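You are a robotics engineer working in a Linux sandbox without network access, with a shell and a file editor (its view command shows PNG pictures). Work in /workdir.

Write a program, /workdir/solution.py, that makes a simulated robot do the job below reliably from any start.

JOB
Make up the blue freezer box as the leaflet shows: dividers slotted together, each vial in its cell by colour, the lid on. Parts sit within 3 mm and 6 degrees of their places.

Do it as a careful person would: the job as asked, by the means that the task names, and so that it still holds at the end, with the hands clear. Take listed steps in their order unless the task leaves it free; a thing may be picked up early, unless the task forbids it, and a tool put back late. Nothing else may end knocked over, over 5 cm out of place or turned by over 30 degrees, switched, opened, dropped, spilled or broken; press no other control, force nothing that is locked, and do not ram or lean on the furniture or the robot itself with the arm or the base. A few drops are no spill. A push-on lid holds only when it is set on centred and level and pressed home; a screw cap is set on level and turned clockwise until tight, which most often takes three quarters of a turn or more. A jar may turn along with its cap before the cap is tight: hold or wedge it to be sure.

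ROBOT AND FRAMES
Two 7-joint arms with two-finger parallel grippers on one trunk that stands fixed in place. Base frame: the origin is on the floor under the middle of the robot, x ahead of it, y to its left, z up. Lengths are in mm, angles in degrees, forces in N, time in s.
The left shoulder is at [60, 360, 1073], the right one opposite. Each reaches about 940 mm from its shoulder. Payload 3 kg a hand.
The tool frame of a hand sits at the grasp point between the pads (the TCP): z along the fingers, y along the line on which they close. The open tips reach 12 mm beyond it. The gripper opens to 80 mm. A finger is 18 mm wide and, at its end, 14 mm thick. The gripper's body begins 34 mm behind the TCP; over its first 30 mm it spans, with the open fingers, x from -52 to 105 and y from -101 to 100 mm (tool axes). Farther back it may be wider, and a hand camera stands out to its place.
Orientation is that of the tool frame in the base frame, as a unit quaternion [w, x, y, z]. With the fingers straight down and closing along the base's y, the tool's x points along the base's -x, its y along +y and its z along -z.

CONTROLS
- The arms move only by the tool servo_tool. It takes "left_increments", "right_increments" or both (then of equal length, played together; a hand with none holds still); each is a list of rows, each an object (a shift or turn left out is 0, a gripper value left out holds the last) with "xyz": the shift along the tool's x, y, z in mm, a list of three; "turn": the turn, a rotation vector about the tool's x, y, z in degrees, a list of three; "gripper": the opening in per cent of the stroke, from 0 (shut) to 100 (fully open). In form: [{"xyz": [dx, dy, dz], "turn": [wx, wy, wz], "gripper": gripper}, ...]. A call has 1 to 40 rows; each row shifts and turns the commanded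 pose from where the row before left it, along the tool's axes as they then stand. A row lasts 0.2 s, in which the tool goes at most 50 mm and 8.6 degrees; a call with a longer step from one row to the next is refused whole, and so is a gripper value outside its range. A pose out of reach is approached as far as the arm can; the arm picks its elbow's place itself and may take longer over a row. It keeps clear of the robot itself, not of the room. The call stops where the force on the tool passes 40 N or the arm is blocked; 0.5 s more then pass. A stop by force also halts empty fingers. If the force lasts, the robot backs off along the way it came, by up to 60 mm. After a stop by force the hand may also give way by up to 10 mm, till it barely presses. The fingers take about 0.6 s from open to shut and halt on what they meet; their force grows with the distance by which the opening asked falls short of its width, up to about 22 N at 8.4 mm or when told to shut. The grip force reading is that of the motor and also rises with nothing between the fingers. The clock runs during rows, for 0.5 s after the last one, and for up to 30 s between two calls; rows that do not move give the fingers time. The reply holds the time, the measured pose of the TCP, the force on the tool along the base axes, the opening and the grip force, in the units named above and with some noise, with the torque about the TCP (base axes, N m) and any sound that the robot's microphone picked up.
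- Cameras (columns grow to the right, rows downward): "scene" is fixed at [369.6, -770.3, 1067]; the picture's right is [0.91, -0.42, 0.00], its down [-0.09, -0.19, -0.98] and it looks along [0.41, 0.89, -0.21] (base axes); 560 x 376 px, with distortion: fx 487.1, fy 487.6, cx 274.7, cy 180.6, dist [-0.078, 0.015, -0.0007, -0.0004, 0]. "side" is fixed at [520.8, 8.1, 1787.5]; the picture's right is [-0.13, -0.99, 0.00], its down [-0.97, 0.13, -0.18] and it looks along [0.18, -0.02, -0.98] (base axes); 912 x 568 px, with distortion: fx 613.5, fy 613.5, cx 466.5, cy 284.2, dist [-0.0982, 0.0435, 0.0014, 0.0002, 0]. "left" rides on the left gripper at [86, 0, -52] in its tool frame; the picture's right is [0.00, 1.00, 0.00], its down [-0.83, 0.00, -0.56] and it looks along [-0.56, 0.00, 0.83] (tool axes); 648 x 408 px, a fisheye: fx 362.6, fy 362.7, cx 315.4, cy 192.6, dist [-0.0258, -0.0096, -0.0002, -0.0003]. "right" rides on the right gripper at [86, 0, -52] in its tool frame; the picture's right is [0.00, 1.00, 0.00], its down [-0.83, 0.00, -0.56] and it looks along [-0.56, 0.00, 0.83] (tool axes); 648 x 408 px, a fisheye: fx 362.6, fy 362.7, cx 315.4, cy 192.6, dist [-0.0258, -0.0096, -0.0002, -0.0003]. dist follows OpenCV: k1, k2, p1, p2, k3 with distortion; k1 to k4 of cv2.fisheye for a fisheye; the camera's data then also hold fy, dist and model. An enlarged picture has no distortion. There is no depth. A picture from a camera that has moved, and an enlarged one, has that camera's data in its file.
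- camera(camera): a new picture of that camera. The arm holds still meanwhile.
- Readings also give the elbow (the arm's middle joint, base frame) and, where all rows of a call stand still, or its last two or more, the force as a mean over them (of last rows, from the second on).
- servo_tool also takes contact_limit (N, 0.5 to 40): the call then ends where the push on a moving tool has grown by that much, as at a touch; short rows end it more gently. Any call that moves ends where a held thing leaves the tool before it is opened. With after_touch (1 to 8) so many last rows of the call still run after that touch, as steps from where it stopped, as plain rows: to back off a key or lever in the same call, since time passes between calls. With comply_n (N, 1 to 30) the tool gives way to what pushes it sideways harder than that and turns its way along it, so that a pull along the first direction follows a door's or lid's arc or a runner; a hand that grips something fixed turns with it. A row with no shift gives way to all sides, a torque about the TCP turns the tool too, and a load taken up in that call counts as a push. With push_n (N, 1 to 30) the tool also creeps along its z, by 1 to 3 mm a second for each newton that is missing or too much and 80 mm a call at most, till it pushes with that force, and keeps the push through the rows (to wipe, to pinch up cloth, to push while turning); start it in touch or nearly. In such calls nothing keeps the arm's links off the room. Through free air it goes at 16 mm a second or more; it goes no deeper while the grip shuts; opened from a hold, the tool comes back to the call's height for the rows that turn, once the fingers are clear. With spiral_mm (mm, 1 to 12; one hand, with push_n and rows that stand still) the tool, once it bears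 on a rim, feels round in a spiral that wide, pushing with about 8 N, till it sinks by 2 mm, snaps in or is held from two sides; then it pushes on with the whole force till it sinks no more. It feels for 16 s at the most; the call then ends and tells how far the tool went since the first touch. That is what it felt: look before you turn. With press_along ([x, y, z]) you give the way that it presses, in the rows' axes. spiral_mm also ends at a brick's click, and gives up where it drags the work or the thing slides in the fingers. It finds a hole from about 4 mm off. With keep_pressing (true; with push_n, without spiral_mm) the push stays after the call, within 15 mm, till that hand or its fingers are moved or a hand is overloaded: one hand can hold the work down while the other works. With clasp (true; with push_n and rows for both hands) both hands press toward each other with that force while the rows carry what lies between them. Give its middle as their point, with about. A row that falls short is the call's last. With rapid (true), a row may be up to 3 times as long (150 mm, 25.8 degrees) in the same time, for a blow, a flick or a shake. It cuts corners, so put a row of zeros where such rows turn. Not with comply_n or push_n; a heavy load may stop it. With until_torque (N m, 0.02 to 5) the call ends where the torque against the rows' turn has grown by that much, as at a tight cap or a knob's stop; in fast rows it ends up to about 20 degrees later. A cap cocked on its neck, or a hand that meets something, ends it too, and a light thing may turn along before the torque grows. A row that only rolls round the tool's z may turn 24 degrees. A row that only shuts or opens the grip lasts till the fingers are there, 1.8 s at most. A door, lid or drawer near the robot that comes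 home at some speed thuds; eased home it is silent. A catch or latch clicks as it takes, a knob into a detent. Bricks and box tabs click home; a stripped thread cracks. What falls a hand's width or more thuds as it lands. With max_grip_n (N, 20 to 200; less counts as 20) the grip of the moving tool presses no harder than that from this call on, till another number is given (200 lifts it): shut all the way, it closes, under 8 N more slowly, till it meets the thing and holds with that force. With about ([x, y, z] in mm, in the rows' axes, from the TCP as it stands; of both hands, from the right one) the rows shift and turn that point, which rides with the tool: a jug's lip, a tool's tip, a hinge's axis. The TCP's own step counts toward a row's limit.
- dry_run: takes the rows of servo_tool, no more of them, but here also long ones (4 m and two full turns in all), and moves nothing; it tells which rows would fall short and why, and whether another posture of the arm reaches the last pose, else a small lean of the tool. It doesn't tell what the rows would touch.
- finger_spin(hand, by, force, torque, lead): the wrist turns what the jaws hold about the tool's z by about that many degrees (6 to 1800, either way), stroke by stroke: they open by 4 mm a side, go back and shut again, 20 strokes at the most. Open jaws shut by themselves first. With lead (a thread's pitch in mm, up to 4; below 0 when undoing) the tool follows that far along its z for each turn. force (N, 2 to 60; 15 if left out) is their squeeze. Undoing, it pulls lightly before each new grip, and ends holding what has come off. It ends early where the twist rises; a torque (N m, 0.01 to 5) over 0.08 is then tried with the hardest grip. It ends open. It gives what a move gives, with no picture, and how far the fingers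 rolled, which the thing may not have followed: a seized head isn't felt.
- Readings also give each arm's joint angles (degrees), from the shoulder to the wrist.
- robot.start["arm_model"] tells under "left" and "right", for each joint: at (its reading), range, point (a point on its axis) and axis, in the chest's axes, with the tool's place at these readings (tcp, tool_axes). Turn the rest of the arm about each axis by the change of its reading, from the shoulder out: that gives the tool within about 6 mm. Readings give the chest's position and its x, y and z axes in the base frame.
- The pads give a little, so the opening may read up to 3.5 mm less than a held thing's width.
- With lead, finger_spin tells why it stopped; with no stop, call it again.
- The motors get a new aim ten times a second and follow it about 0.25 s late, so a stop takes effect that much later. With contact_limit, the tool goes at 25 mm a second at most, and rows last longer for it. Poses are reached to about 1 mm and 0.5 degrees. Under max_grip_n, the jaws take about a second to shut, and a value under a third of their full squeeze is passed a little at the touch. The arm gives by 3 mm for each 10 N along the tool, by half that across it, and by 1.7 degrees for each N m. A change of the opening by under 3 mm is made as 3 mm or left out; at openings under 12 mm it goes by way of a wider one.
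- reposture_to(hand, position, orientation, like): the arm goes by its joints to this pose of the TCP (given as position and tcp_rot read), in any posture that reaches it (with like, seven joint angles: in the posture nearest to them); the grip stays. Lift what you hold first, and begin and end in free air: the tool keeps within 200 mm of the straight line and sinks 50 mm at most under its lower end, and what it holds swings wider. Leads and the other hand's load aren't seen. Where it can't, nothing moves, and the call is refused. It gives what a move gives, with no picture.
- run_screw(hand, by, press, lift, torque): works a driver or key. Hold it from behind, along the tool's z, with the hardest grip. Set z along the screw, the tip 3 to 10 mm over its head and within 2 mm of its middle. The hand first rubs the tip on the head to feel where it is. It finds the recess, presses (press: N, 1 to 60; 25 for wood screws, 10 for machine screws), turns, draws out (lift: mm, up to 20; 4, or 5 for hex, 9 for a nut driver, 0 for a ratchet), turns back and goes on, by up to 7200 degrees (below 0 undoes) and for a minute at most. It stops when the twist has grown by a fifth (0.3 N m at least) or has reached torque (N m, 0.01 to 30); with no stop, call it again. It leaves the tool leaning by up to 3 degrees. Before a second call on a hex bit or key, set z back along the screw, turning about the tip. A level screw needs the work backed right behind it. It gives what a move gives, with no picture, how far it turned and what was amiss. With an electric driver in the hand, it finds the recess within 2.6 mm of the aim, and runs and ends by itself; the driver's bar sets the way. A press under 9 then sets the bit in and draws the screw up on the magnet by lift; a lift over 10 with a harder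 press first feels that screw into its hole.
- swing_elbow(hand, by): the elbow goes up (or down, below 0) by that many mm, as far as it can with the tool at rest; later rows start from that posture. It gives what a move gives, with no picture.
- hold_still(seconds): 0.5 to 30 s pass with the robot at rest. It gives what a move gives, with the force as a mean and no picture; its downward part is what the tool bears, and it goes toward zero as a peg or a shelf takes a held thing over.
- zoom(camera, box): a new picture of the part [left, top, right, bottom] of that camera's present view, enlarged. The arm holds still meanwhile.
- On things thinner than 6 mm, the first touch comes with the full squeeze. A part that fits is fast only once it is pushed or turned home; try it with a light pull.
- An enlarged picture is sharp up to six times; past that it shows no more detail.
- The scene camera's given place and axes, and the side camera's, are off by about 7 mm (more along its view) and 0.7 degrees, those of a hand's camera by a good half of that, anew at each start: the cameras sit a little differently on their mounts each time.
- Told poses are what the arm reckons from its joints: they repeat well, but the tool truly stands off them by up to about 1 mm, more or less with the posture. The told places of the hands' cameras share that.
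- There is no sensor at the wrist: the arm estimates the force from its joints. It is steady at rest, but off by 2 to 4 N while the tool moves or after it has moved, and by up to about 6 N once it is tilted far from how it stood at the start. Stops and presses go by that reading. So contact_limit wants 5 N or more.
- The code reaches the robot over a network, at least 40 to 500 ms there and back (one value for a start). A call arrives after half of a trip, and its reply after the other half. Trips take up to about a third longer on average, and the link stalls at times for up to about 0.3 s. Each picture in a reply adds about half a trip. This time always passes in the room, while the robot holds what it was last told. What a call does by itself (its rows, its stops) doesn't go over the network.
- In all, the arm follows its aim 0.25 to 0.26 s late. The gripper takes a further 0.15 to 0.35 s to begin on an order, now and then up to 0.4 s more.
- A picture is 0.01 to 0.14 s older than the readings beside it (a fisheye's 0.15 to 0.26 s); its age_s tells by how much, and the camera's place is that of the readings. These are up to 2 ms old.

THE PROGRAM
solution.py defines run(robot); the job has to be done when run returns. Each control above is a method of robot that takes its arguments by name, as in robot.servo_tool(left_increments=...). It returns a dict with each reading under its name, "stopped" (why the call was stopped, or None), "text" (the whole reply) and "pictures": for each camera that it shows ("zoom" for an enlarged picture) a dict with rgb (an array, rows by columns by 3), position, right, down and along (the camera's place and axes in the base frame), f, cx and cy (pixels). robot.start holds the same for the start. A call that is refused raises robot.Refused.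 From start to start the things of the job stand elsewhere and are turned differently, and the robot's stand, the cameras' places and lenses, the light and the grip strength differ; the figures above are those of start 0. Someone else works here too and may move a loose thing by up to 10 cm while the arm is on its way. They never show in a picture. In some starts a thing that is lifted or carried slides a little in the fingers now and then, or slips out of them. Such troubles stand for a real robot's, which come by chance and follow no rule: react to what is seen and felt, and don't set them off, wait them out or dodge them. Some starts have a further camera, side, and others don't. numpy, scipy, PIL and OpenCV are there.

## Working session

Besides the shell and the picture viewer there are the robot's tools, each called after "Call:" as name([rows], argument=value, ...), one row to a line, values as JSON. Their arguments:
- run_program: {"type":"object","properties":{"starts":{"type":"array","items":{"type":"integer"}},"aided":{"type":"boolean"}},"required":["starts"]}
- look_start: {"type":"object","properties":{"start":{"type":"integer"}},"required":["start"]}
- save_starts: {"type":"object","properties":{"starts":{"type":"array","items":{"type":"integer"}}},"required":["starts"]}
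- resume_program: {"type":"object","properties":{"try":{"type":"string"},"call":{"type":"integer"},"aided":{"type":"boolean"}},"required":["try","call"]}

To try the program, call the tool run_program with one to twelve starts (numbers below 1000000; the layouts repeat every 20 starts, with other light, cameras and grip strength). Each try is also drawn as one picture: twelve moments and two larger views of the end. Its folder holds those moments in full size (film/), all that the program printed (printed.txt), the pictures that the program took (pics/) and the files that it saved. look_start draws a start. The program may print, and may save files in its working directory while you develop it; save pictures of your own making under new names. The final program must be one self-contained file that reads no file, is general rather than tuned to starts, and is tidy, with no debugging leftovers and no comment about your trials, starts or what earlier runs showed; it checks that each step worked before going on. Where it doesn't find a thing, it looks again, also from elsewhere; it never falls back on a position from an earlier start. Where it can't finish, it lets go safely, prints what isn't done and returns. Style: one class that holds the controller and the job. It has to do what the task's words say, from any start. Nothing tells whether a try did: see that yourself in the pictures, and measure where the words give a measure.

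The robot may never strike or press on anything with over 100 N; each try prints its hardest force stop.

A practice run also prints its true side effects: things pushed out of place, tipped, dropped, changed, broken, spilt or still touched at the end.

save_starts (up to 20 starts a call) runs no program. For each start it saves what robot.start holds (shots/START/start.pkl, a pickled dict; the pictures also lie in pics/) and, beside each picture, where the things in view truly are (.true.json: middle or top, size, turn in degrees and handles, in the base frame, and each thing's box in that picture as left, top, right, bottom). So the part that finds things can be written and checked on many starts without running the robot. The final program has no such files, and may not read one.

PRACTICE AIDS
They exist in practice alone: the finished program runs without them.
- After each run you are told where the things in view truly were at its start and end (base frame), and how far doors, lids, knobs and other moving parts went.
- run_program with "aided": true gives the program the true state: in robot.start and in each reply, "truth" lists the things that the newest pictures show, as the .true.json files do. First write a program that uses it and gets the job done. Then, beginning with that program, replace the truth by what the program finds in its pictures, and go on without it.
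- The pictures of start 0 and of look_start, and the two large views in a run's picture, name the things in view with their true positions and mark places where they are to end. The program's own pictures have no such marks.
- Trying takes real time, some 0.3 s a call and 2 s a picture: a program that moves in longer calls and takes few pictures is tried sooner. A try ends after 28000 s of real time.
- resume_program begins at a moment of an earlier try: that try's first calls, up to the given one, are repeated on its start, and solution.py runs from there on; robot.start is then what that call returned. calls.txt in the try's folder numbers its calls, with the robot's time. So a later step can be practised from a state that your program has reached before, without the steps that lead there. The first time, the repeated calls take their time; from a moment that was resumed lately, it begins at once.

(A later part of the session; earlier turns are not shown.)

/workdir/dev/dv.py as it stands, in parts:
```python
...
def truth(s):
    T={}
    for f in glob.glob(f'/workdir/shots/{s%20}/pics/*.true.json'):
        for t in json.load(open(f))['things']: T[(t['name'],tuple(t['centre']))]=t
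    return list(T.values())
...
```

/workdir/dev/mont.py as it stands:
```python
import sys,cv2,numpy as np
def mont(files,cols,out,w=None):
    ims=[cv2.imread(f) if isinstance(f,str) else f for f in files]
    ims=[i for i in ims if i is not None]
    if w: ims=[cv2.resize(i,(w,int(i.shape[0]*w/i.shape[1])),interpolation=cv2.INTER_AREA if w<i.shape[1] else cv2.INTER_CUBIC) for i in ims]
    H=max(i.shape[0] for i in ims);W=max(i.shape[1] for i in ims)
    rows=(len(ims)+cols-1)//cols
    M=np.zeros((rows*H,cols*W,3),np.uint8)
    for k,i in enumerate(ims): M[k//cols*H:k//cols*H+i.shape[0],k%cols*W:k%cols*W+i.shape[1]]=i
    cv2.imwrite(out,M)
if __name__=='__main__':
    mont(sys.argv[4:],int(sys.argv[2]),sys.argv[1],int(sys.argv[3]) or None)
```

```bash
cd /workdir && cat dev/dv.py dev/t2.py; python3 dev/t2.py 2>/dev/null | head -150 | cut -c1-250
```

```text
import sys,json,glob,pickle,time,os
sys.path.insert(0,'/workdir/dev');sys.path.insert(0,'/workdir/src')
from a_core import *
from mont import mont
np.set_printoptions(precision=2,suppress=True,linewidth=170)
def truth(s):
    T={}
    for f in glob.glob(f'/workdir/shots/{s%20}/pics/*.true.json'):
        for t in json.load(open(f))['things']: T[(t['name'],tuple(t['centre']))]=t
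    return list(T.values())
def overlay(view,items,things=(),z=1,crop=False):
    im=(255*(view.rgb/255.)**0.65).astype(np.uint8)[...,::-1].copy()
    im=cv2.resize(im,None,fx=z,fy=z,interpolation=cv2.INTER_CUBIC); allp=[]
    for it in items:
        m=match(view,it,[o for o in things if o is not it],2)
        if m is None: continue
        e=moved(it.pose,m.edges); a=(project(view,e[:,0]*.8+e[:,1]*.2)+.5)*z-.5; b=(project(view,e[:,0]*.2+e[:,1]*.8)+.5)*z-.5
        allp.append(a)
        for i in range(len(a)):
            ok=m.strength[i]>0.3 and abs(m.offset[i])<1
            cv2.line(im,tuple((a[i]*16).astype(int)),tuple((b[i]*16).astype(int)),(0,255,0) if ok else (255,0,255),1,cv2.LINE_AA,4)
    if crop and allp:
        p=np.vstack(allp); lo=np.maximum(p.min(0)-25,0).astype(int); hi=(p.max(0)+25).astype(int); im=im[lo[1]:hi[1],lo[0]:hi[0]]
    return im
from dv import *
for s in range(20):
    T=truth(s)
    print('==',s)
    for t in T:
        if 'divider' in t['name'] and 'board' not in t['name']: continue
        if 'vial' in t['name'] and 'board' not in t['name'] and abs(t['centre'][2]-781)<1.5 and False: continue
        print('  ',t['name'][:9],t['centre'],t.get('yaw'),t.get('tilt',''),end=';')
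    print()
print(json.dumps(truth(6)[:30])[:3000])
== 0
   red vial [687.0, -163.0, 781.0] -88.0 0;   yellow vi [689.0, -203.0, 781.0] -88.0 0;   purple vi [690.0, -243.0, 781.0] -88.0 0;   green via [648.0, -262.0, 771.0] 117.0 0;   purple vi [726.0, -182.0, 781.0] -88.0 0;   red vial [727.0, -222.0, 781
== 1
   red vial [546.0, -88.0, 781.0] -95.0 0;   yellow vi [543.0, -128.0, 781.0] -95.0 0;   purple vi [539.0, -167.0, 781.0] -95.0 0;   green via [535.0, -207.0, 781.0] -95.0 0;   purple vi [582.0, -111.0, 781.0] -95.0 0;   red vial [579.0, -151.0, 781.
== 2
   red vial [632.0, -70.0, 781.0] -90.0 0;   yellow vi [632.0, -110.0, 781.0] -90.0 0;   purple vi [632.0, -150.0, 781.0] -90.0 0;   green via [597.0, -259.0, 748.0] -3.0 89;   purple vi [670.0, -90.0, 781.0] -90.0 0;   red vial [670.0, -130.0, 781.0
== 3
   red vial [732.0, -220.0, 781.0] -90.0 0;   yellow vi [732.0, -260.0, 781.0] -90.0 0;   purple vi [732.0, -300.0, 781.0] -90.0 0;   green via [689.0, -350.0, 771.0] 121.0 0;   purple vi [730.0, -180.0, 771.0] -129.0 0;   red vial [770.0, -280.0, 78
== 4
   red vial [607.0, -28.0, 771.0] 126.0 0;   yellow vi [582.0, -110.0, 781.0] -90.0 0;   purple vi [582.0, -150.0, 781.0] -90.0 0;   green via [517.0, -186.0, 748.0] 89.0 89;   purple vi [620.0, -90.0, 781.0] -90.0 0;   red vial [620.0, -130.0, 781.0
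== 5
   red vial [596.0, -8.0, 748.0] 3.0 89;   yellow vi [581.0, -108.0, 781.0] -87.0 0;   purple vi [584.0, -148.0, 781.0] -87.0 0;   green via [586.0, -187.0, 781.0] -87.0 0;   purple vi [618.0, -85.0, 781.0] -87.0 0;   red vial [620.0, -125.0, 781.0] 
== 6
   red vial [643.0, -119.0, 753.0] 31.0 99;   yellow vi [598.0, -208.0, 781.0] -93.0 0;   purple vi [596.0, -248.0, 781.0] -93.0 0;   green via [594.0, -288.0, 781.0] -93.0 0;   purple vi [637.0, -190.0, 781.0] -93.0 0;   red vial [635.0, -230.0, 781
== 7
   red vial [690.0, -213.0, 781.0] -98.0 0;   yellow vi [685.0, -253.0, 781.0] -98.0 0;   purple vi [679.0, -292.0, 781.0] -98.0 0;   green via [674.0, -332.0, 781.0] -98.0 0;   purple vi [725.0, -238.0, 781.0] -98.0 0;   red vial [720.0, -278.0, 781
== 8
   red vial [682.0, -220.0, 781.0] -90.0 0;   yellow vi [682.0, -260.0, 781.0] -90.0 0;   purple vi [682.0, -300.0, 781.0] -90.0 0;   green via [682.0, -340.0, 781.0] -90.0 0;   purple vi [681.0, -180.0, 771.0] -127.0 0;   red vial [720.0, -280.0, 78
== 9
   red vial [632.0, -220.0, 781.0] -90.0 0;   yellow vi [632.0, -260.0, 781.0] -90.0 0;   purple vi [632.0, -300.0, 781.0] -90.0 0;   green via [567.0, -323.0, 748.0] -14.0 89;   purple vi [630.0, -184.0, 771.0] -137.0 0;   red vial [670.0, -280.0, 7
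== 10
   red vial [739.0, -6.0, 781.0] -79.0 0;   yellow vi [747.0, -46.0, 781.0] -79.0 0;   purple vi [755.0, -85.0, 781.0] -79.0 0;   green via [763.0, -124.0, 781.0] -79.0 0;   purple vi [780.0, -19.0, 781.0] -79.0 0;   red vial [788.0, -58.0, 781.0] -7
== 11
   red vial [699.0, -9.0, 748.0] 174.0 89;   yellow vi [686.0, -109.0, 781.0] -98.0 0;   purple vi [680.0, -148.0, 781.0] -98.0 0;   green via [649.0, -198.0, 781.0] -163.0 0;   purple vi [727.0, -94.0, 781.0] -98.0 0;   red vial [721.0, -134.0, 781.
== 12
   red vial [682.0, -20.0, 781.0] -90.0 0;   yellow vi [682.0, -60.0, 781.0] -90.0 0;   purple vi [682.0, -100.0, 781.0] -90.0 0;   green via [682.0, -140.0, 781.0] -90.0 0;   purple vi [744.0, 23.0, 771.0] -131.0 0;   red vial [720.0, -80.0, 781.0] 
== 13
   red vial [588.0, -129.0, 771.0] -111.0 0;   yellow vi [582.0, -210.0, 781.0] -90.0 0;   purple vi [582.0, -250.0, 781.0] -90.0 0;   green via [516.0, -273.0, 748.0] -91.0 89;   purple vi [633.0, -129.0, 771.0] -114.0 0;   red vial [620.0, -230.0, 
== 14
   red vial [648.0, -129.0, 771.0] -141.0 0;   yellow vi [630.0, -208.0, 781.0] -92.0 0;   purple vi [629.0, -248.0, 781.0] -92.0 0;   green via [653.0, -346.0, 748.0] 174.0 89;   purple vi [669.0, -189.0, 781.0] -92.0 0;   red vial [667.0, -229.0, 7
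== 15
   red vial [582.0, -120.0, 781.0] -90.0 0;   yellow vi [582.0, -160.0, 781.0] -90.0 0;   purple vi [582.0, -200.0, 781.0] -90.0 0;   green via [582.0, -240.0, 781.0] -90.0 0;   purple vi [622.0, -85.0, 771.0] -76.0 0;   red vial [620.0, -180.0, 781.
== 16
   red vial [534.0, -87.0, 771.0] 112.0 0;   yellow vi [542.0, -162.0, 781.0] -72.0 0;   purple vi [555.0, -200.0, 781.0] -72.0 0;   green via [542.0, -248.0, 781.0] 107.0 0;   purple vi [572.0, -131.0, 781.0] -72.0 0;   red vial [585.0, -169.0, 781.
== 17
   red vial [643.0, -26.0, 771.0] 166.0 0;   yellow vi [632.0, -110.0, 781.0] -90.0 0;   purple vi [632.0, -150.0, 781.0] -90.0 0;   green via [632.0, -190.0, 781.0] -90.0 0;   purple vi [670.0, -90.0, 781.0] -90.0 0;   red vial [670.0, -130.0, 781.0
== 18
   red vial [732.0, -120.0, 781.0] -90.0 0;   yellow vi [732.0, -160.0, 781.0] -90.0 0;   purple vi [732.0, -200.0, 781.0] -90.0 0;   green via [688.0, -222.0, 771.0] 8.0 0;   purple vi [770.0, -140.0, 781.0] -90.0 0;   red vial [770.0, -180.0, 781.0
== 19
   red vial [637.0, -36.0, 781.0] -94.0 0;   yellow vi [635.0, -76.0, 781.0] -94.0 0;   purple vi [632.0, -116.0, 781.0] -94.0 0;   green via [666.0, -219.0, 748.0] -4.0 89;   purple vi [674.0, -58.0, 781.0] -94.0 0;   red vial [671.0, -98.0, 781.0] 
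[{"name": "long divider", "centre": [661.0, 241.0, 770.0], "size": [109.0, 2.0, 40.0], "yaw": -82.0, "tilt": 0, "foot_top_z": [750.0, 790.0], "box": [300, 87, 400, 112]}, {"name": "long divider", "centre": [699.0, 246.0, 770.0], "size": [109.0, 2.0, 
```

```bash
cd /workdir && python3 dev/t2.py 2>/dev/null | head -40 | sed 's/\.0//g; s/ vial / /g' | cut -c1-700; ls dev
```

```text
== 0
   red [687, -163, 781] -88 0;   yellow vi [689, -203, 781] -88 0;   purple vi [690, -243, 781] -88 0;   green via [648, -262, 771] 117 0;   purple vi [726, -182, 781] -88 0;   red [727, -222, 781] -88 0;   yellow vi [729, -262, 781] -88 0;   box lid [807, -219, 783] -88 0;   divider b [730, 243, 751] -94 0;   boar [755, -221, 755] -88 0;
== 1
   red [546, -88, 781] -95 0;   yellow vi [543, -128, 781] -95 0;   purple vi [539, -167, 781] -95 0;   green via [535, -207, 781] -95 0;   purple vi [582, -111, 781] -95 0;   red [579, -151, 781] -95 0;   yellow vi [494, -188, 771] 150 0;   box lid [658, -158, 783] -95 0;   boar [607, -154, 755] -95 0;   divider b [584, 285, 751] -85 0;
== 2
   red [632, -70, 781] -90 0;   yellow vi [632, -110, 781] -90 0;   purple vi [632, -150, 781] -90 0;   green via [597, -259, 748] -3 89;   purple vi [670, -90, 781] -90 0;   red [670, -130, 781] -90 0;   yellow vi [670, -170, 781] -90 0;   box lid [763, -147, 783] -21 0;   divider b [672, 319, 751] -66 0;   boar [698, -130, 755] -90 0;
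== 3
   red [732, -220, 781] -90 0;   yellow vi [732, -260, 781] -90 0;   purple vi [732, -300, 781] -90 0;   green via [689, -350, 771] 121 0;   purple vi [730, -180, 771] -129 0;   red [770, -280, 781] -90 0;   yellow vi [752, -374, 771] 96 0;   box lid [850, -280, 783] -90 0;   divider b [784, 195, 751] -74 0;   freezer b [818, -50, 775] -90 0;
== 4
   red [607, -28, 771] 126 0;   yellow vi [582, -110, 781] -90 0;   purple vi [582, -150, 781] -90 0;   green via [517, -186, 748] 89 89;   purple vi [620, -90, 781] -90 0;   red [620, -130, 781] -90 0;   yellow vi [620, -170, 781] -90 0;   box lid [685, -114, 783] -90 0;   divider b [649, 345, 751] -76 0;   freezer b [668, 100, 775] -90 0;
== 5
   red [596, -8, 748] 3 89;   yellow vi [581, -108, 781] -87 0;   purple vi [584, -148, 781] -87 0;   green via [586, -187, 781] -87 0;   purple vi [618, -85, 781] -87 0;   red [620, -125, 781] -87 0;   yellow vi [538, -216, 771] 107 0;   box lid [700, -121, 783] -87 0;   boar [648, -124, 755] -87 0;   divider b [649, 340, 751] -82 0;
== 6
   red [643, -119, 753] 31 99;   yellow vi [598, -208, 781] -93 0;   purple vi [596, -248, 781] -93 0;   green via [594, -288, 781] -93 0;   purple vi [637, -190, 781] -93 0;   red [635, -230, 781] -93 0;   yellow vi [524, -251, 748] 90 89;   box lid [715, -234, 783] -93 0;   boar [663, -232, 755] -93 0;   divider b [629, 236, 751] -82 0;
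== 7
   red [690, -213, 781] -98 0;   yellow vi [685, -253, 781] -98 0;   purple vi [679, -292, 781] -98 0;   green via [674, -332, 781] -98 0;   purple vi [725, -238, 781] -98 0;   red [720, -278, 781] -98 0;   yellow vi [714, -317, 781] -98 0;   box lid [799, -288, 783] -98 0;   divider b [743, 183, 751] -80 0;   freezer b [768, -50, 775] -90 0;
== 8
   red [682, -220, 781] -90 0;   yellow vi [682, -260, 781] -90 0;   purple vi [682, -300, 781] -90 0;   green via [682, -340, 781] -90 0;   purple vi [681, -180, 771] -127 0;   red [720, -280, 781] -90 0;   yellow vi [720, -320, 781] -90 0;   box lid [800, -280, 783] -90 0;   divider b [719, 190, 751] -72 0;   freezer b [768, -50, 775] -90 0;
== 9
   red [632, -220, 781] -90 0;   yellow vi [632, -260, 781] -90 0;   purple vi [632, -300, 781] -90 0;   green via [567, -323, 748] -14 89;   purple vi [630, -184, 771] -137 0;   red [670, -280, 781] -90 0;   yellow vi [670, -320, 781] -90 0;   box lid [750, -255, 783] -76 0;   divider b [690, 180, 751] -77 0;   freezer b [718, -50, 775] -90 0;
== 10
   red [739, -6, 781] -79 0;   yellow vi [747, -46, 781] -79 0;   purple vi [755, -85, 781] -79 0;   green via [763, -124, 781] -79 0;   purple vi [780, -19, 781] -79 0;   red [788, -58, 781] -79 0;   yellow vi [794, -152, 771] 170 0;   box lid [867, -42, 783] -79 0;   boar [816, -53, 755] -79 0;
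== 11
   red [699, -9, 748] 174 89;   yellow vi [686, -109, 781] -98 0;   purple vi [680, -148, 781] -98 0;   green via [649, -198, 781] -163 0;   purple vi [727, -94, 781] -98 0;   red [721, -134, 781] -98 0;   yellow vi [731, -253, 748] 172 89;   box lid [811, -104, 783] 67 0;   boar [748, -138, 755] -98 0;   freezer b [768, 100, 775] -90 0;
== 12
   red [682, -20, 781] -90 0;   yellow vi [682, -60, 781] -90 0;   purple vi [682, -100, 781] -90 0;   green via [682, -140, 781] -90 0;   purple vi [744, 23, 771] -131 0;   red [720, -80, 781] -90 0;   yellow vi [720, -120, 781] -90 0;   box lid [800, -80, 783] -90 0;   boar [748, -80, 755] -90 0;   divider b [748, 385, 751] -90 0;
== 13
   red [588, -129, 771] -111 0;   yellow vi [582, -210, 781] -90 0;   purple vi [582, -250, 781] -90 0;   green via [516, -273, 748] -91 89;   purple vi [633, -129, 771] -114 0;   red [620, -230, 781] -90 0;   yellow vi [644, -328, 771] 108 0;   box lid [716, -242, 783] -161 0;   boar [648, -230, 755] -90 0;   divider b [667, 229, 751] -82 0;
== 14
   red [648, -129, 771] -141 0;   yellow vi [630, -208, 781] -92 0;   purple vi [629, -248, 781] -92 0;   green via [653, -346, 748] 174 89;   purple vi [669, -189, 781] -92 0;   red [667, -229, 781] -92 0;   yellow vi [600, -305, 781] -45 0;   box lid [750, -219, 783] 75 0;   divider b [670, 230, 751] -80 0;   boar [695, -230, 755] -92 0;
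== 15
   red [582, -120, 781] -90 0;   yellow vi [582, -160, 781] -90 0;   purple vi [582, -200, 781] -90 0;   green via [582, -240, 781] -90 0;   purple vi [622, -85, 771] -76 0;   red [620, -180, 781] -90 0;   yellow vi [535, -217, 771] -76 0;   box lid [700, -180, 783] -90 0;   boar [648, -180, 755] -90 0;   freezer b [668, 50, 775] -90 0;
== 16
   red [534, -87, 771] 112 0;   yellow vi [542, -162, 781] -72 0;   purple vi [555, -200, 781] -72 0;   green via [542, -248, 781] 107 0;   purple vi [572, -131, 781] -72 0;   red [585, -169, 781] -72 0;   yellow vi [597, -207, 781] -72 0;   box lid [661, -143, 783] -72 0;   freezer b [618, 50, 775] -90 0;   boar [611, -160, 755] -72 0;
== 17
   red [643, -26, 771] 166 0;   yellow vi [632, -110, 781] -90 0;   purple vi [632, -150, 781] -90 0;   green via [632, -190, 781] -90 0;   purple vi [670, -90, 781] -90 0;   red [670, -130, 781] -90 0;   yellow vi [564, -179, 748] -101 89;   box lid [750, -130, 783] -90 0;   divider b [687, 339, 751] -76 0;   boar [698, -130, 755] -90 0;
== 18
   red [732, -120, 781] -90 0;   yellow vi [732, -160, 781] -90 0;   purple vi [732, -200, 781] -90 0;   green via [688, -222, 771] 8 0;   purple vi [770, -140, 781] -90 0;   red [770, -180, 781] -90 0;   yellow vi [770, -220, 781] -90 0;   box lid [861, -162, 783] -81 0;   boar [798, -180, 755] -90 0;   divider b [803, 281, 751] -62 0;
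== 19
   red [637, -36, 781] -94 0;   yellow vi [635, -76, 781] -94 0;   purple vi [632, -116, 781] -94 0;   green via [666, -219, 748] -4 89;   purple vi [674, -58, 781] -94 0;   red [671, -98, 781] -94 0;   yellow vi [608, -151, 781] 157 0;   box lid [763, -78, 783] -111 0;   boar [699, -100, 755] -94 0;   divider b [685, 330, 751] -77 0;
base.py
cal16.npy
col.py
dv.py
g1.py
g2.py
g3.py
g4.py
g5.py
m1.png
m2.png
m3.png
mont.py
replay.py
summ.py
summ2.py
t1.py
t10.py
t2.py
t3.py
t4.py
t5.py
t6.py
t7.py
t8.py
t9.py
vis.py
```

```bash
cd /workdir && cat dev/t9.py; echo ------; cat dev/t10.py; python3 -c "
import sys; sys.path.insert(0,'dev')
from dv import *
for t in truth(6): print(t)
"
```

```text
import sys,io,contextlib,copy,numpy as np,cv2,pickle
from replay import *
from mont import mont
D=[]
for run in ('009','010'):
    run=glob.glob('/workdir/runs/'+run+'*')[0]
    G=module(run+'/solution.py')
    def hook(views,item,things,q,caller):
        if 'divider' in item.kind and 'board' not in item.kind and caller in('pick','measure_load','check_seat'):
            D.append((caller,[copy.copy(v) for v in views],copy.copy(item),[copy.copy(t) for t in things if t is not item]))
    G['_LOG'].hook=hook
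    try:
        with contextlib.redirect_stdout(io.StringIO()): G['run'](Replay(run))
    except Done: pass
pickle.dump(D,open('/tmp/D.pkl','wb')); print(len(D))
ims=[]
for n in ('006_start16/ld1','006_start16/ld2','004_start16/sd0'):
    r=pickle.load(open(f'../runs/{n}.pkl','rb')); im=list(r['pictures'].values())[0]['rgb'][...,::-1].copy(); ims.append(im)
ims+= [D[-1][1][0].rgb[...,::-1].copy(),D[-1][1][1].rgb[...,::-1].copy(),D[-4][1][1].rgb[...,::-1].copy()]
mont(ims,3,'/tmp/m.png')
------
from dv import *
import copy
D=pickle.load(open('/tmp/D.pkl','rb'))
M=frame([-0.95,-2.67,0.47],[-0.12,0.53,-0.86])
def V(f):
    r=pickle.load(open('../runs/'+f+'.pkl','rb')); v=make_view(list(r['pictures'].values())[0]); v.pose=v.told@M; return v
T=pickle.load(open('../runs/006_start16/ld1.pkl','rb'))['truth']
L=[thing(t['name'],frame((*t['centre'][:2],750),(0,0,t['yaw']))) for t in T if t['name'].endswith('divider')]
B=[thing(t['name'],frame((*t['centre'][:2],740),(0,0,t['yaw']))) for t in T if t['name']=='divider board']
for it in L:
    if it.kind=='long divider':
        for f in ('006_start16/ld1','006_start16/ld2'): D.append(('h',[V(f)],it,without(L,it)+B))
def score(half,thick,slot):
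    sh=divider_shape(half,PITCH*np.arange(-1.5,2),True,thick,slot); out=[]
    for c,vs,it,oth in D:
        for v in vs:
            i=copy.copy(it); i.shape=sh
            out.append(fit([v],i,oth,(2,2,2,1,1,1)))
    return np.array(out)
for th in (1,1.1,1.2,1.3,1.4,1.5): s=score(54.65,th,1.6); print('th',th,s.mean().round(3),s[-4:])
for sl in (1.3,1.45,1.6,1.75,1.9): s=score(54.65,1.2,sl); print('slot',sl,s.mean().round(3),s[-4:])
for h in (54.2,54.4,54.6,54.8,55,55.2): s=score(h,1.2,1.6); print('half',h,s.mean().round(3),s[-4:])
{'name': 'long divider', 'centre': [661.0, 241.0, 770.0], 'size': [109.0, 2.0, 40.0], 'yaw': -82.0, 'tilt': 0, 'foot_top_z': [750.0, 790.0], 'box': [300, 87, 400, 112]}
{'name': 'long divider', 'centre': [699.0, 246.0, 770.0], 'size': [109.0, 2.0, 40.0], 'yaw': -82.0, 'tilt': 0, 'foot_top_z': [750.0, 790.0], 'box': [306, 118, 401, 142]}
{'name': 'short divider', 'centre': [573.0, 274.0, 770.0], 'size': [64.0, 2.0, 40.0], 'yaw': -82.0, 'tilt': 0, 'foot_top_z': [750.0, 790.0], 'box': [351, 15, 417, 32]}
{'name': 'short divider', 'centre': [586.0, 185.0, 770.0], 'size': [64.0, 2.0, 40.0], 'yaw': -82.0, 'tilt': 0, 'foot_top_z': [750.0, 790.0], 'box': [266, 25, 329, 41]}
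{'name': 'short divider', 'centre': [613.0, 279.0, 770.0], 'size': [64.0, 2.0, 40.0], 'yaw': -82.0, 'tilt': 0, 'foot_top_z': [750.0, 790.0], 'box': [355, 50, 419, 69]}
{'name': 'short divider', 'centre': [626.0, 190.0, 770.0], 'size': [64.0, 2.0, 40.0], 'yaw': -82.0, 'tilt': 0, 'foot_top_z': [750.0, 790.0], 'box': [272, 60, 334, 78]}
{'name': 'red vial', 'centre': [643.0, -119.0, 753.0], 'size': [17.0, 17.0, 62.0], 'yaw': 31.0, 'tilt': 99, 'foot_top_z': [737.0, 770.0], 'box': [58, 78, 98, 111]}
{'name': 'yellow vial', 'centre': [598.0, -208.0, 781.0], 'size': [17.0, 17.0, 62.0], 'yaw': -93.0, 'tilt': 0, 'foot_top_z': [750.0, 812.0], 'box': [0, 71, 29, 96]}
{'name': 'purple vial', 'centre': [596.0, -248.0, 781.0], 'size': [17.0, 17.0, 62.0], 'yaw': -93.0, 'tilt': 0, 'foot_top_z': [750.0, 812.0], 'box': [-15, 75, 11, 100]}
{'name': 'green vial', 'centre': [594.0, -288.0, 781.0], 'size': [17.0, 17.0, 62.0], 'yaw': -93.0, 'tilt': 0, 'foot_top_z': [750.0, 812.0], 'box': [-28, 79, -4, 102]}
{'name': 'purple vial', 'centre': [637.0, -190.0, 781.0], 'size': [17.0, 17.0, 62.0], 'yaw': -93.0, 'tilt': 0, 'foot_top_z': [750.0, 812.0], 'box': [14, 94, 41, 121]}
{'name': 'red vial', 'centre': [635.0, -230.0, 781.0], 'size': [17.0, 17.0, 62.0], 'yaw': -93.0, 'tilt': 0, 'foot_top_z': [750.0, 812.0], 'box': [-1, 97, 24, 122]}
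{'name': 'yellow vial', 'centre': [524.0, -251.0, 748.0], 'size': [17.0, 17.0, 62.0], 'yaw': 90.0, 'tilt': 89, 'foot_top_z': [736.0, 761.0], 'box': [-12, 4, 26, 61]}
{'name': 'box lid', 'centre': [715.0, -234.0, 783.0], 'size': [123.0, 78.0, 66.0], 'yaw': -93.0, 'tilt': 0, 'foot_top_z': [750.0, 816.0], 'box': [-10, 115, 73, 186]}
{'name': 'vial board', 'centre': [663.0, -232.0, 755.0], 'size': [170.0, 200.0, 30.0], 'yaw': -93.0, 'tilt': 0, 'foot_top_z': [740.0, 770.0], 'box': [-24, 26, 102, 177]}
{'name': 'divider board', 'centre': [629.0, 236.0, 751.0], 'size': [190.0, 180.0, 22.0], 'yaw': -82.0, 'tilt': 0, 'foot_top_z': [740.0, 762.0], 'box': [242, -19, 433, 146]}
```

Call:
run_program(starts=[2,4,5,6,9,13,14,15,17,19,0,11], aided=true)

```text
start 2: the program ran to its end; ended at 24 s after 21 calls; force stops 0; side effects: none; picture: runs/012_start2/film.png
truly, at the start (base frame, mm): long divider middle [701.0, 332.0, 770.0], turned -66.0 degrees; long divider middle [736.0, 347.0, 770.0], turned -66.0 degrees; short divider middle [608.0, 340.0, 770.0], turned -66.0 degrees; short divider middle [645.0, 258.0, 770.0], turned -66.0 degrees; short divider middle [645.0, 356.0, 770.0], turned -66.0 degrees; short divider middle [681.0, 274.0, 770.0], turned -66.0 degrees; red vial middle [632.0, -70.0, 781.0], turned -90.0 degrees; yellow vial middle [632.0, -110.0, 781.0], turned -90.0 degrees; purple vial middle [632.0, -150.0, 781.0], turned -90.0 degrees; green vial middle [597.0, -259.0, 748.0], turned -3.0 degrees; purple vial middle [670.0, -90.0, 781.0], turned -90.0 degrees; red vial middle [670.0, -130.0, 781.0], turned -90.0 degrees; yellow vial middle [670.0, -170.0, 781.0], turned -90.0 degrees; box lid middle [763.0, -147.0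, 783.0], turned -21.0 degrees; divider board middle [672.0, 319.0, 751.0], turned -66.0 degrees; vial board middle [698.0, -130.0, 755.0], turned -90.0 degrees
truly, at the end (base frame, mm): long divider middle [701.0, 332.0, 770.0], turned -66.0 degrees; long divider middle [736.0, 347.0, 770.0], turned -66.0 degrees; short divider middle [608.0, 340.0, 770.0], turned -66.0 degrees; short divider middle [645.0, 258.0, 770.0], turned -66.0 degrees; short divider middle [645.0, 356.0, 770.0], turned -66.0 degrees; short divider middle [681.0, 274.0, 770.0], turned -66.0 degrees; red vial middle [632.0, -70.0, 781.0], turned -90.0 degrees; yellow vial middle [632.0, -110.0, 781.0], turned -90.0 degrees; purple vial middle [632.0, -150.0, 781.0], turned -90.0 degrees; green vial middle [597.0, -259.0, 748.0], turned -3.0 degrees; purple vial middle [670.0, -90.0, 781.0], turned -90.0 degrees; red vial middle [670.0, -130.0, 781.0], turned -90.0 degrees; yellow vial middle [670.0, -170.0, 781.0], turned -90.0 degrees; box lid middle [763.0, -147.0, 783.0], turned -21.0 degrees; freezer box middle [718.0, 100.0, 775.0], turned -90.0 degrees; chill block middle [718.0, 100.0, 754.0], turned -90.0 degrees
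.19  0.01  0.67]
   [5] fit <genexpr>  leaflet n=2 q=0.30 at [835.26  22.75 868.24] yaw -100.1 lean 61.3 d [ 6.03 -7.63  5.83] [-1.71  0.39  0.55]
   [6] t=8.4 repos left [728.0, 210.0, 935.1] w 80.0 F [-1.0, -0.5, 0.4]  
   [8] fit calibrate  box n=1 q=0.81 at [712.82  99.53 760.54] yaw -89.8 lean 0.2 d [-4.13 -1.13 -1.86] [ 0.07 -0.2  -0.9 ]
   [9] t=11.9 repos left [706.0, 81.7, 975.2] w 80.0 F [-4.0, 1.6, -2.0]  
   [11] fit calibrate  box n=1 q=0.90 at [714.31 104.04 760.09] yaw -89.8 lean 0.3 d [-3.85  1.22  0.06] [ 0.27  0.17 -0.04]
   [12] t=15.3 repos left [635.6, 179.7, 935.2] w 80.0 F [-1.2, -0.9, -0.2]  
   [14] fit calibrate  box n=1 q=0.94 at [714.72  98.32 763.7 ] yaw -89.7 lean 0.2 d [ 3.58  0.22 -0.48] [-0.11 -0.22 -0.01]
   [15] t=19.2 repos left [660.7, 92.3, 967.6] w 80.0 F [-1.1, 1.0, 0.0]  
   [17] fit calibrate  box n=1 q=0.92 at [718.26 100.06 762.63] yaw -89.7 lean 0.2 d [0.4  0.34 0.33] [-0.11  0.12  0.01]
   [18] t=22.6 repos left [717.8, 111.7, 975.5] w 80.0 F [0.2, -1.3, 1.1]  
   [20] fit calibrate  box n=1 q=0.96 at [718.23 100.25 761.85] yaw -89.8 lean 0.2 d [ 0.24 -0.06 -0.06] [-0.12  0.21 -0.05]
   [20] REFUSED reposture_to: it found no way there; nothing moved
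Traceback (most recent call last):
  File "solution.py", line 1376, in run
    job.run()
    ~~~~~~~^^
  File "solution.py", line 1306, in run
    self.survey()
    ~~~~~~~~~~~^^
  File "solution.py", line 1040, in survey
    box.pose = self.calibrate(hand)
               ~~~~~~~~~~~~~~^^^^^^
  File "solution.py", line 1003, in calibrate
    self.swing(hand, tool)
    ~~~~~~~~~~^^^^^^^^^^^^
  File "solution.py", line 884, in swing
    self.reposture(hand, pose, joints)
    ~~~~~~~~~~~~~~^^^^^^^^^^^^^^^^^^^^
  File "solution.py", line 888, in reposture
    stopped = self.command("reposture_to", hand=hand, orientation=[w, x, y, z],
  File "solution.py", line 798, in command
    self.readings = getattr(self.robot, control)(**arguments)
                    ~~~~~~~~~~~~~~~~~~~~~~~~~~~~^^^^^^^^^^^^^
  File "solution.py", line 1355, in call
    reply = getattr(self._robot, name)(**arguments)
Refused: it found no way there; nothing moved
real time 38 cpu 2

start 4: the program ran to its end; ended at 414 s after 323 calls; force stops 0; side effects: none; picture: runs/012_start4/film.png
truly, at the start (base frame, mm): long divider middle [680.0, 352.0, 770.0], turned -76.0 degrees; long divider middle [717.0, 362.0, 770.0], turned -76.0 degrees; short divider middle [590.0, 376.0, 770.0], turned -76.0 degrees; short divider middle [612.0, 289.0, 770.0], turned -76.0 degrees; short divider middle [629.0, 386.0, 770.0], turned -76.0 degrees; short divider middle [651.0, 298.0, 770.0], turned -76.0 degrees; red vial middle [607.0, -28.0, 771.0], turned 126.0 degrees; yellow vial middle [582.0, -110.0, 781.0], turned -90.0 degrees; purple vial middle [582.0, -150.0, 781.0], turned -90.0 degrees; green vial middle [517.0, -186.0, 748.0], turned 89.0 degrees; purple vial middle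 [620.0, -90.0, 781.0], turned -90.0 degrees; red vial middle [620.0, -130.0, 781.0], turned -90.0 degrees; yellow vial middle [620.0, -170.0, 781.0], turned -90.0 degrees; box lid middle [685.0, -114.0, 783.0], turned -90.0 degrees; divider board middle [649.0, 345.0, 751.0], turned -76.0 degrees; freezer box middle [668.0, 100.0, 775.0], turned -90.0 degrees
truly, at the end (base frame, mm): long divider middle [680.0, 100.0, 782.0], turned -90.0 degrees; long divider middle [657.0, 100.0, 782.0], turned -90.0 degrees; short divider middle [668.0, 66.0, 782.0], turned 0.0 degrees; short divider middle [668.0, 89.0, 782.0], turned 0.0 degrees; short divider middle [668.0, 134.0, 782.0], turned 0.0 degrees; short divider middle [669.0, 111.0, 782.0], turned 0.0 degrees; red vial middle [690.0, 122.0, 793.0], turned 146.0 degrees; yellow vial middle [582.0, -110.0, 781.0], turned -90.0 degrees; purple vial middle [690.0, 77.0, 793.0], turned -85.0 degrees; green vial middle [517.0, -186.0, 748.0], turned 89.0 degrees; purple vial middle [620.0, -90.0, 781.0], turned -90.0 degrees; red vial middle [620.0, -130.0, 781.0], turned -90.0 degrees; yellow vial middle [620.0, -170.0, 781.0], turned -90.0 degrees; box lid middle [685.0, -114.0, 783.0], turned -90.0 degrees; freezer box middle [668.0, 100.0, 775.0], turned -90.0 degrees; chill block middle [668.0, 100.0, 754.0], turned -90.0 degrees
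 lean 0.2 d [ 0.03 -0.06 -0.4 ] [-0.    0.   -0.13]
   [310] fit tie_to_box  box n=1 q=0.90 at [668.29  99.65 763.14] yaw -89.7 lean 0.2 d [ 1.11  0.42 -0.27] [ 0.   -0.    0.16]
   [310] fit measure_load purple vial n=2 q=0.77 at [690.7   78.36 845.14] yaw -29.5 lean 0.6 d [-0.28 -0.2  -0.37] [ 0.37 -0.39 -0.  ]
   [311] t=400.0 servo left [692.0, 77.2, 869.8] w 16.4 F [0.0, 0.7, 0.0]  
   [314] fit tie_to_box  box n=2 q=0.68 at [667.95 100.27 763.38] yaw -89.9 lean 0.2 d [ 0.48  0.08 -0.03] [-0.   -0.01 -0.  ]
   [314] fit tie_to_box  box n=1 q=0.80 at [667.88 100.3  763.32] yaw -90.0 lean 0.2 d [-0.03 -0.07 -0.07] [ 0.    0.01 -0.11]
   [314] fit tie_to_box  box n=1 q=0.85 at [668.15  99.58 763.22] yaw -89.7 lean 0.2 d [ 0.69  0.2  -0.16] [ 0.   -0.    0.16]
   [314] fit measure_load purple vial n=2 q=0.80 at [690.68  77.78 812.3 ] yaw -30.0 lean 0.2 d [ 0.31 -0.05 -0.45] [-0.04 -0.05 -0.  ]
   [315] t=403.0 servo left [692.1, 77.4, 867.1] w 16.4 F [-0.3, 1.1, 0.2] {'contact_limit': 10} 
   stray [0.29 0.34 0.3 ]
   [316] t=404.1 servo left [692.0, 77.5, 864.6] w 16.4 F [0.1, 1.9, 0.5] {'contact_limit': 10} 
   stray [0.19 0.44 0.3 ]
   [317] t=405.1 servo left [691.1, 77.0, 862.1] w 16.4 F [0.6, 1.6, 0.5] {'contact_limit': 10} 
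   stray [-0.71 -0.06  0.3 ]
   [318] t=409.2 servo left [690.6, 76.6, 821.3] w 16.4 F [1.4, 0.7, 0.7] {'contact_limit': 10} 
   end [-1.21 -0.46  0.5 ] 0.0
   [319] t=410.7 servo left [691.6, 76.8, 821.4] w 27.4 F [1.1, 1.0, 0.1]  
   [320] t=412.7 servo left [691.2, 77.1, 903.6] w 27.4 F [-0.1, 1.4, -3.2]  
   [323] fit tie_to_box  box n=2 q=0.71 at [667.96 100.5  763.38] yaw -89.9 lean 0.2 d [-0.23  0.01 -0.01] [-0.   -0.01 -0.07]
   [323] fit tie_to_box  box n=1 q=0.87 at [667.94 100.51 763.2 ] yaw -90.0 lean 0.2 d [-0.01 -0.02 -0.18] [-0.    0.01 -0.1 ]
   [323] fit tie_to_box  box n=1 q=0.89 at [668.27  99.65 763.14] yaw -89.7 lean 0.2 d [ 0.84  0.3  -0.24] [ 0.01 -0.01  0.21]
   [323] fit check_seat purple vial n=2 q=0.72 at [690.85  76.9  763.46] yaw -29.9 lean 1.3 d [-0.63 -0.55  0.14] [-0.08 -1.45 -0.  ]
vial: shows 0.72, off by [ 0.8 -0.6  0.2] [-0.1 -1.4 -0. ]
Traceback (most recent call last):
  File "solution.py", line 1376, in run
    job.run()
    ~~~~~~~^^
  File "solution.py", line 1310, in run
    self.fill(seat)
    ~~~~~~~~~^^^^^^
  File "solution.py", line 1300, in fill
    raise RuntimeError(f"no way to bring a {seat.kind} to its seat")
RuntimeError: no way to bring a vial to its seat
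real time 574 cpu 30

start 5: the program ran to its end; ended at 131 s after 80 calls; force stops 0; side effects: cb long0 is still touched; picture: runs/012_start5/film.png
truly, at the start (base frame, mm): long divider middle [681.0, 345.0, 770.0], turned -82.0 degrees; long divider middle [718.0, 350.0, 770.0], turned -82.0 degrees; short divider middle [593.0, 378.0, 770.0], turned -82.0 degrees; short divider middle [605.0, 289.0, 770.0], turned -82.0 degrees; short divider middle [633.0, 383.0, 770.0], turned -82.0 degrees; short divider middle [645.0, 294.0, 770.0], turned -82.0 degrees; red vial middle [596.0, -8.0, 748.0], turned 3.0 degrees; yellow vial middle [581.0, -108.0, 781.0], turned -87.0 degrees; purple vial middle [584.0, -148.0, 781.0], turned -87.0 degrees; green vial middle [586.0, -187.0, 781.0], turned -87.0 degrees; purple vial middle [618.0, -85.0, 781.0], turned -87.0 degrees; red vial middle [620.0, -125.0, 781.0], turned -87.0 degrees; yellow vial middle [538.0, -216.0, 771.0], turned 107.0 degrees; box lid middle [700.0, -121.0, 783.0], turned -87.0 degrees; vial board middle [648.0, -124.0, 755.0], turned -87.0 degrees; divider board middle [649.0, 340.0, 751.0], turned -82.0 degrees
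truly, at the end (base frame, mm): long divider middle [678.0, 101.0, 836.0], turned -90.0 degrees; long divider middle [718.0, 350.0, 770.0], turned -82.0 degrees; short divider middle [593.0, 378.0, 770.0], turned -82.0 degrees; short divider middle [605.0, 289.0, 770.0], turned -82.0 degrees; short divider middle [633.0, 383.0, 770.0], turned -82.0 degrees; short divider middle [645.0, 294.0, 770.0], turned -82.0 degrees; red vial middle [596.0, -8.0, 748.0], turned 3.0 degrees; yellow vial middle [581.0, -108.0, 781.0], turned -87.0 degrees; purple vial middle [584.0, -148.0, 781.0], turned -87.0 degrees; green vial middle [586.0, -187.0, 781.0], turned -87.0 degrees; purple vial middle [618.0, -85.0, 781.0], turned -87.0 degrees; red vial middle [620.0, -125.0, 781.0], turned -87.0 degrees; yellow vial middle [538.0, -216.0, 771.0], turned 107.0 degrees; box lid middle [700.0, -121.0, 783.0], turned -87.0 degrees; freezer box middle [668.0, 100.0, 775.0], turned -90.0 degrees; chill block middle [668.0, 100.0, 754.0], turned -90.0 degrees
divider n=1 q=0.87 at [681.76 344.37 751.48] yaw -82.4 lean 0.9 d [ 0.24 -0.05  0.01] [-0.12  0.01 -0.11]
   [72] t=116.6 servo left [681.1, 343.3, 812.2] w 12.9 F [0.5, 0.7, 0.5]  
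   [73] t=118.8 servo left [681.1, 343.8, 791.3] w 12.9 F [1.0, 1.4, -0.8] {'contact_limit': 10} 
   [74] t=120.5 servo left [681.1, 343.4, 791.4] w 1.6 F [1.1, 1.2, -0.6]  
   [75] t=122.5 servo left [681.7, 343.3, 821.6] w 1.6 F [-0.1, 2.1, -1.2]  
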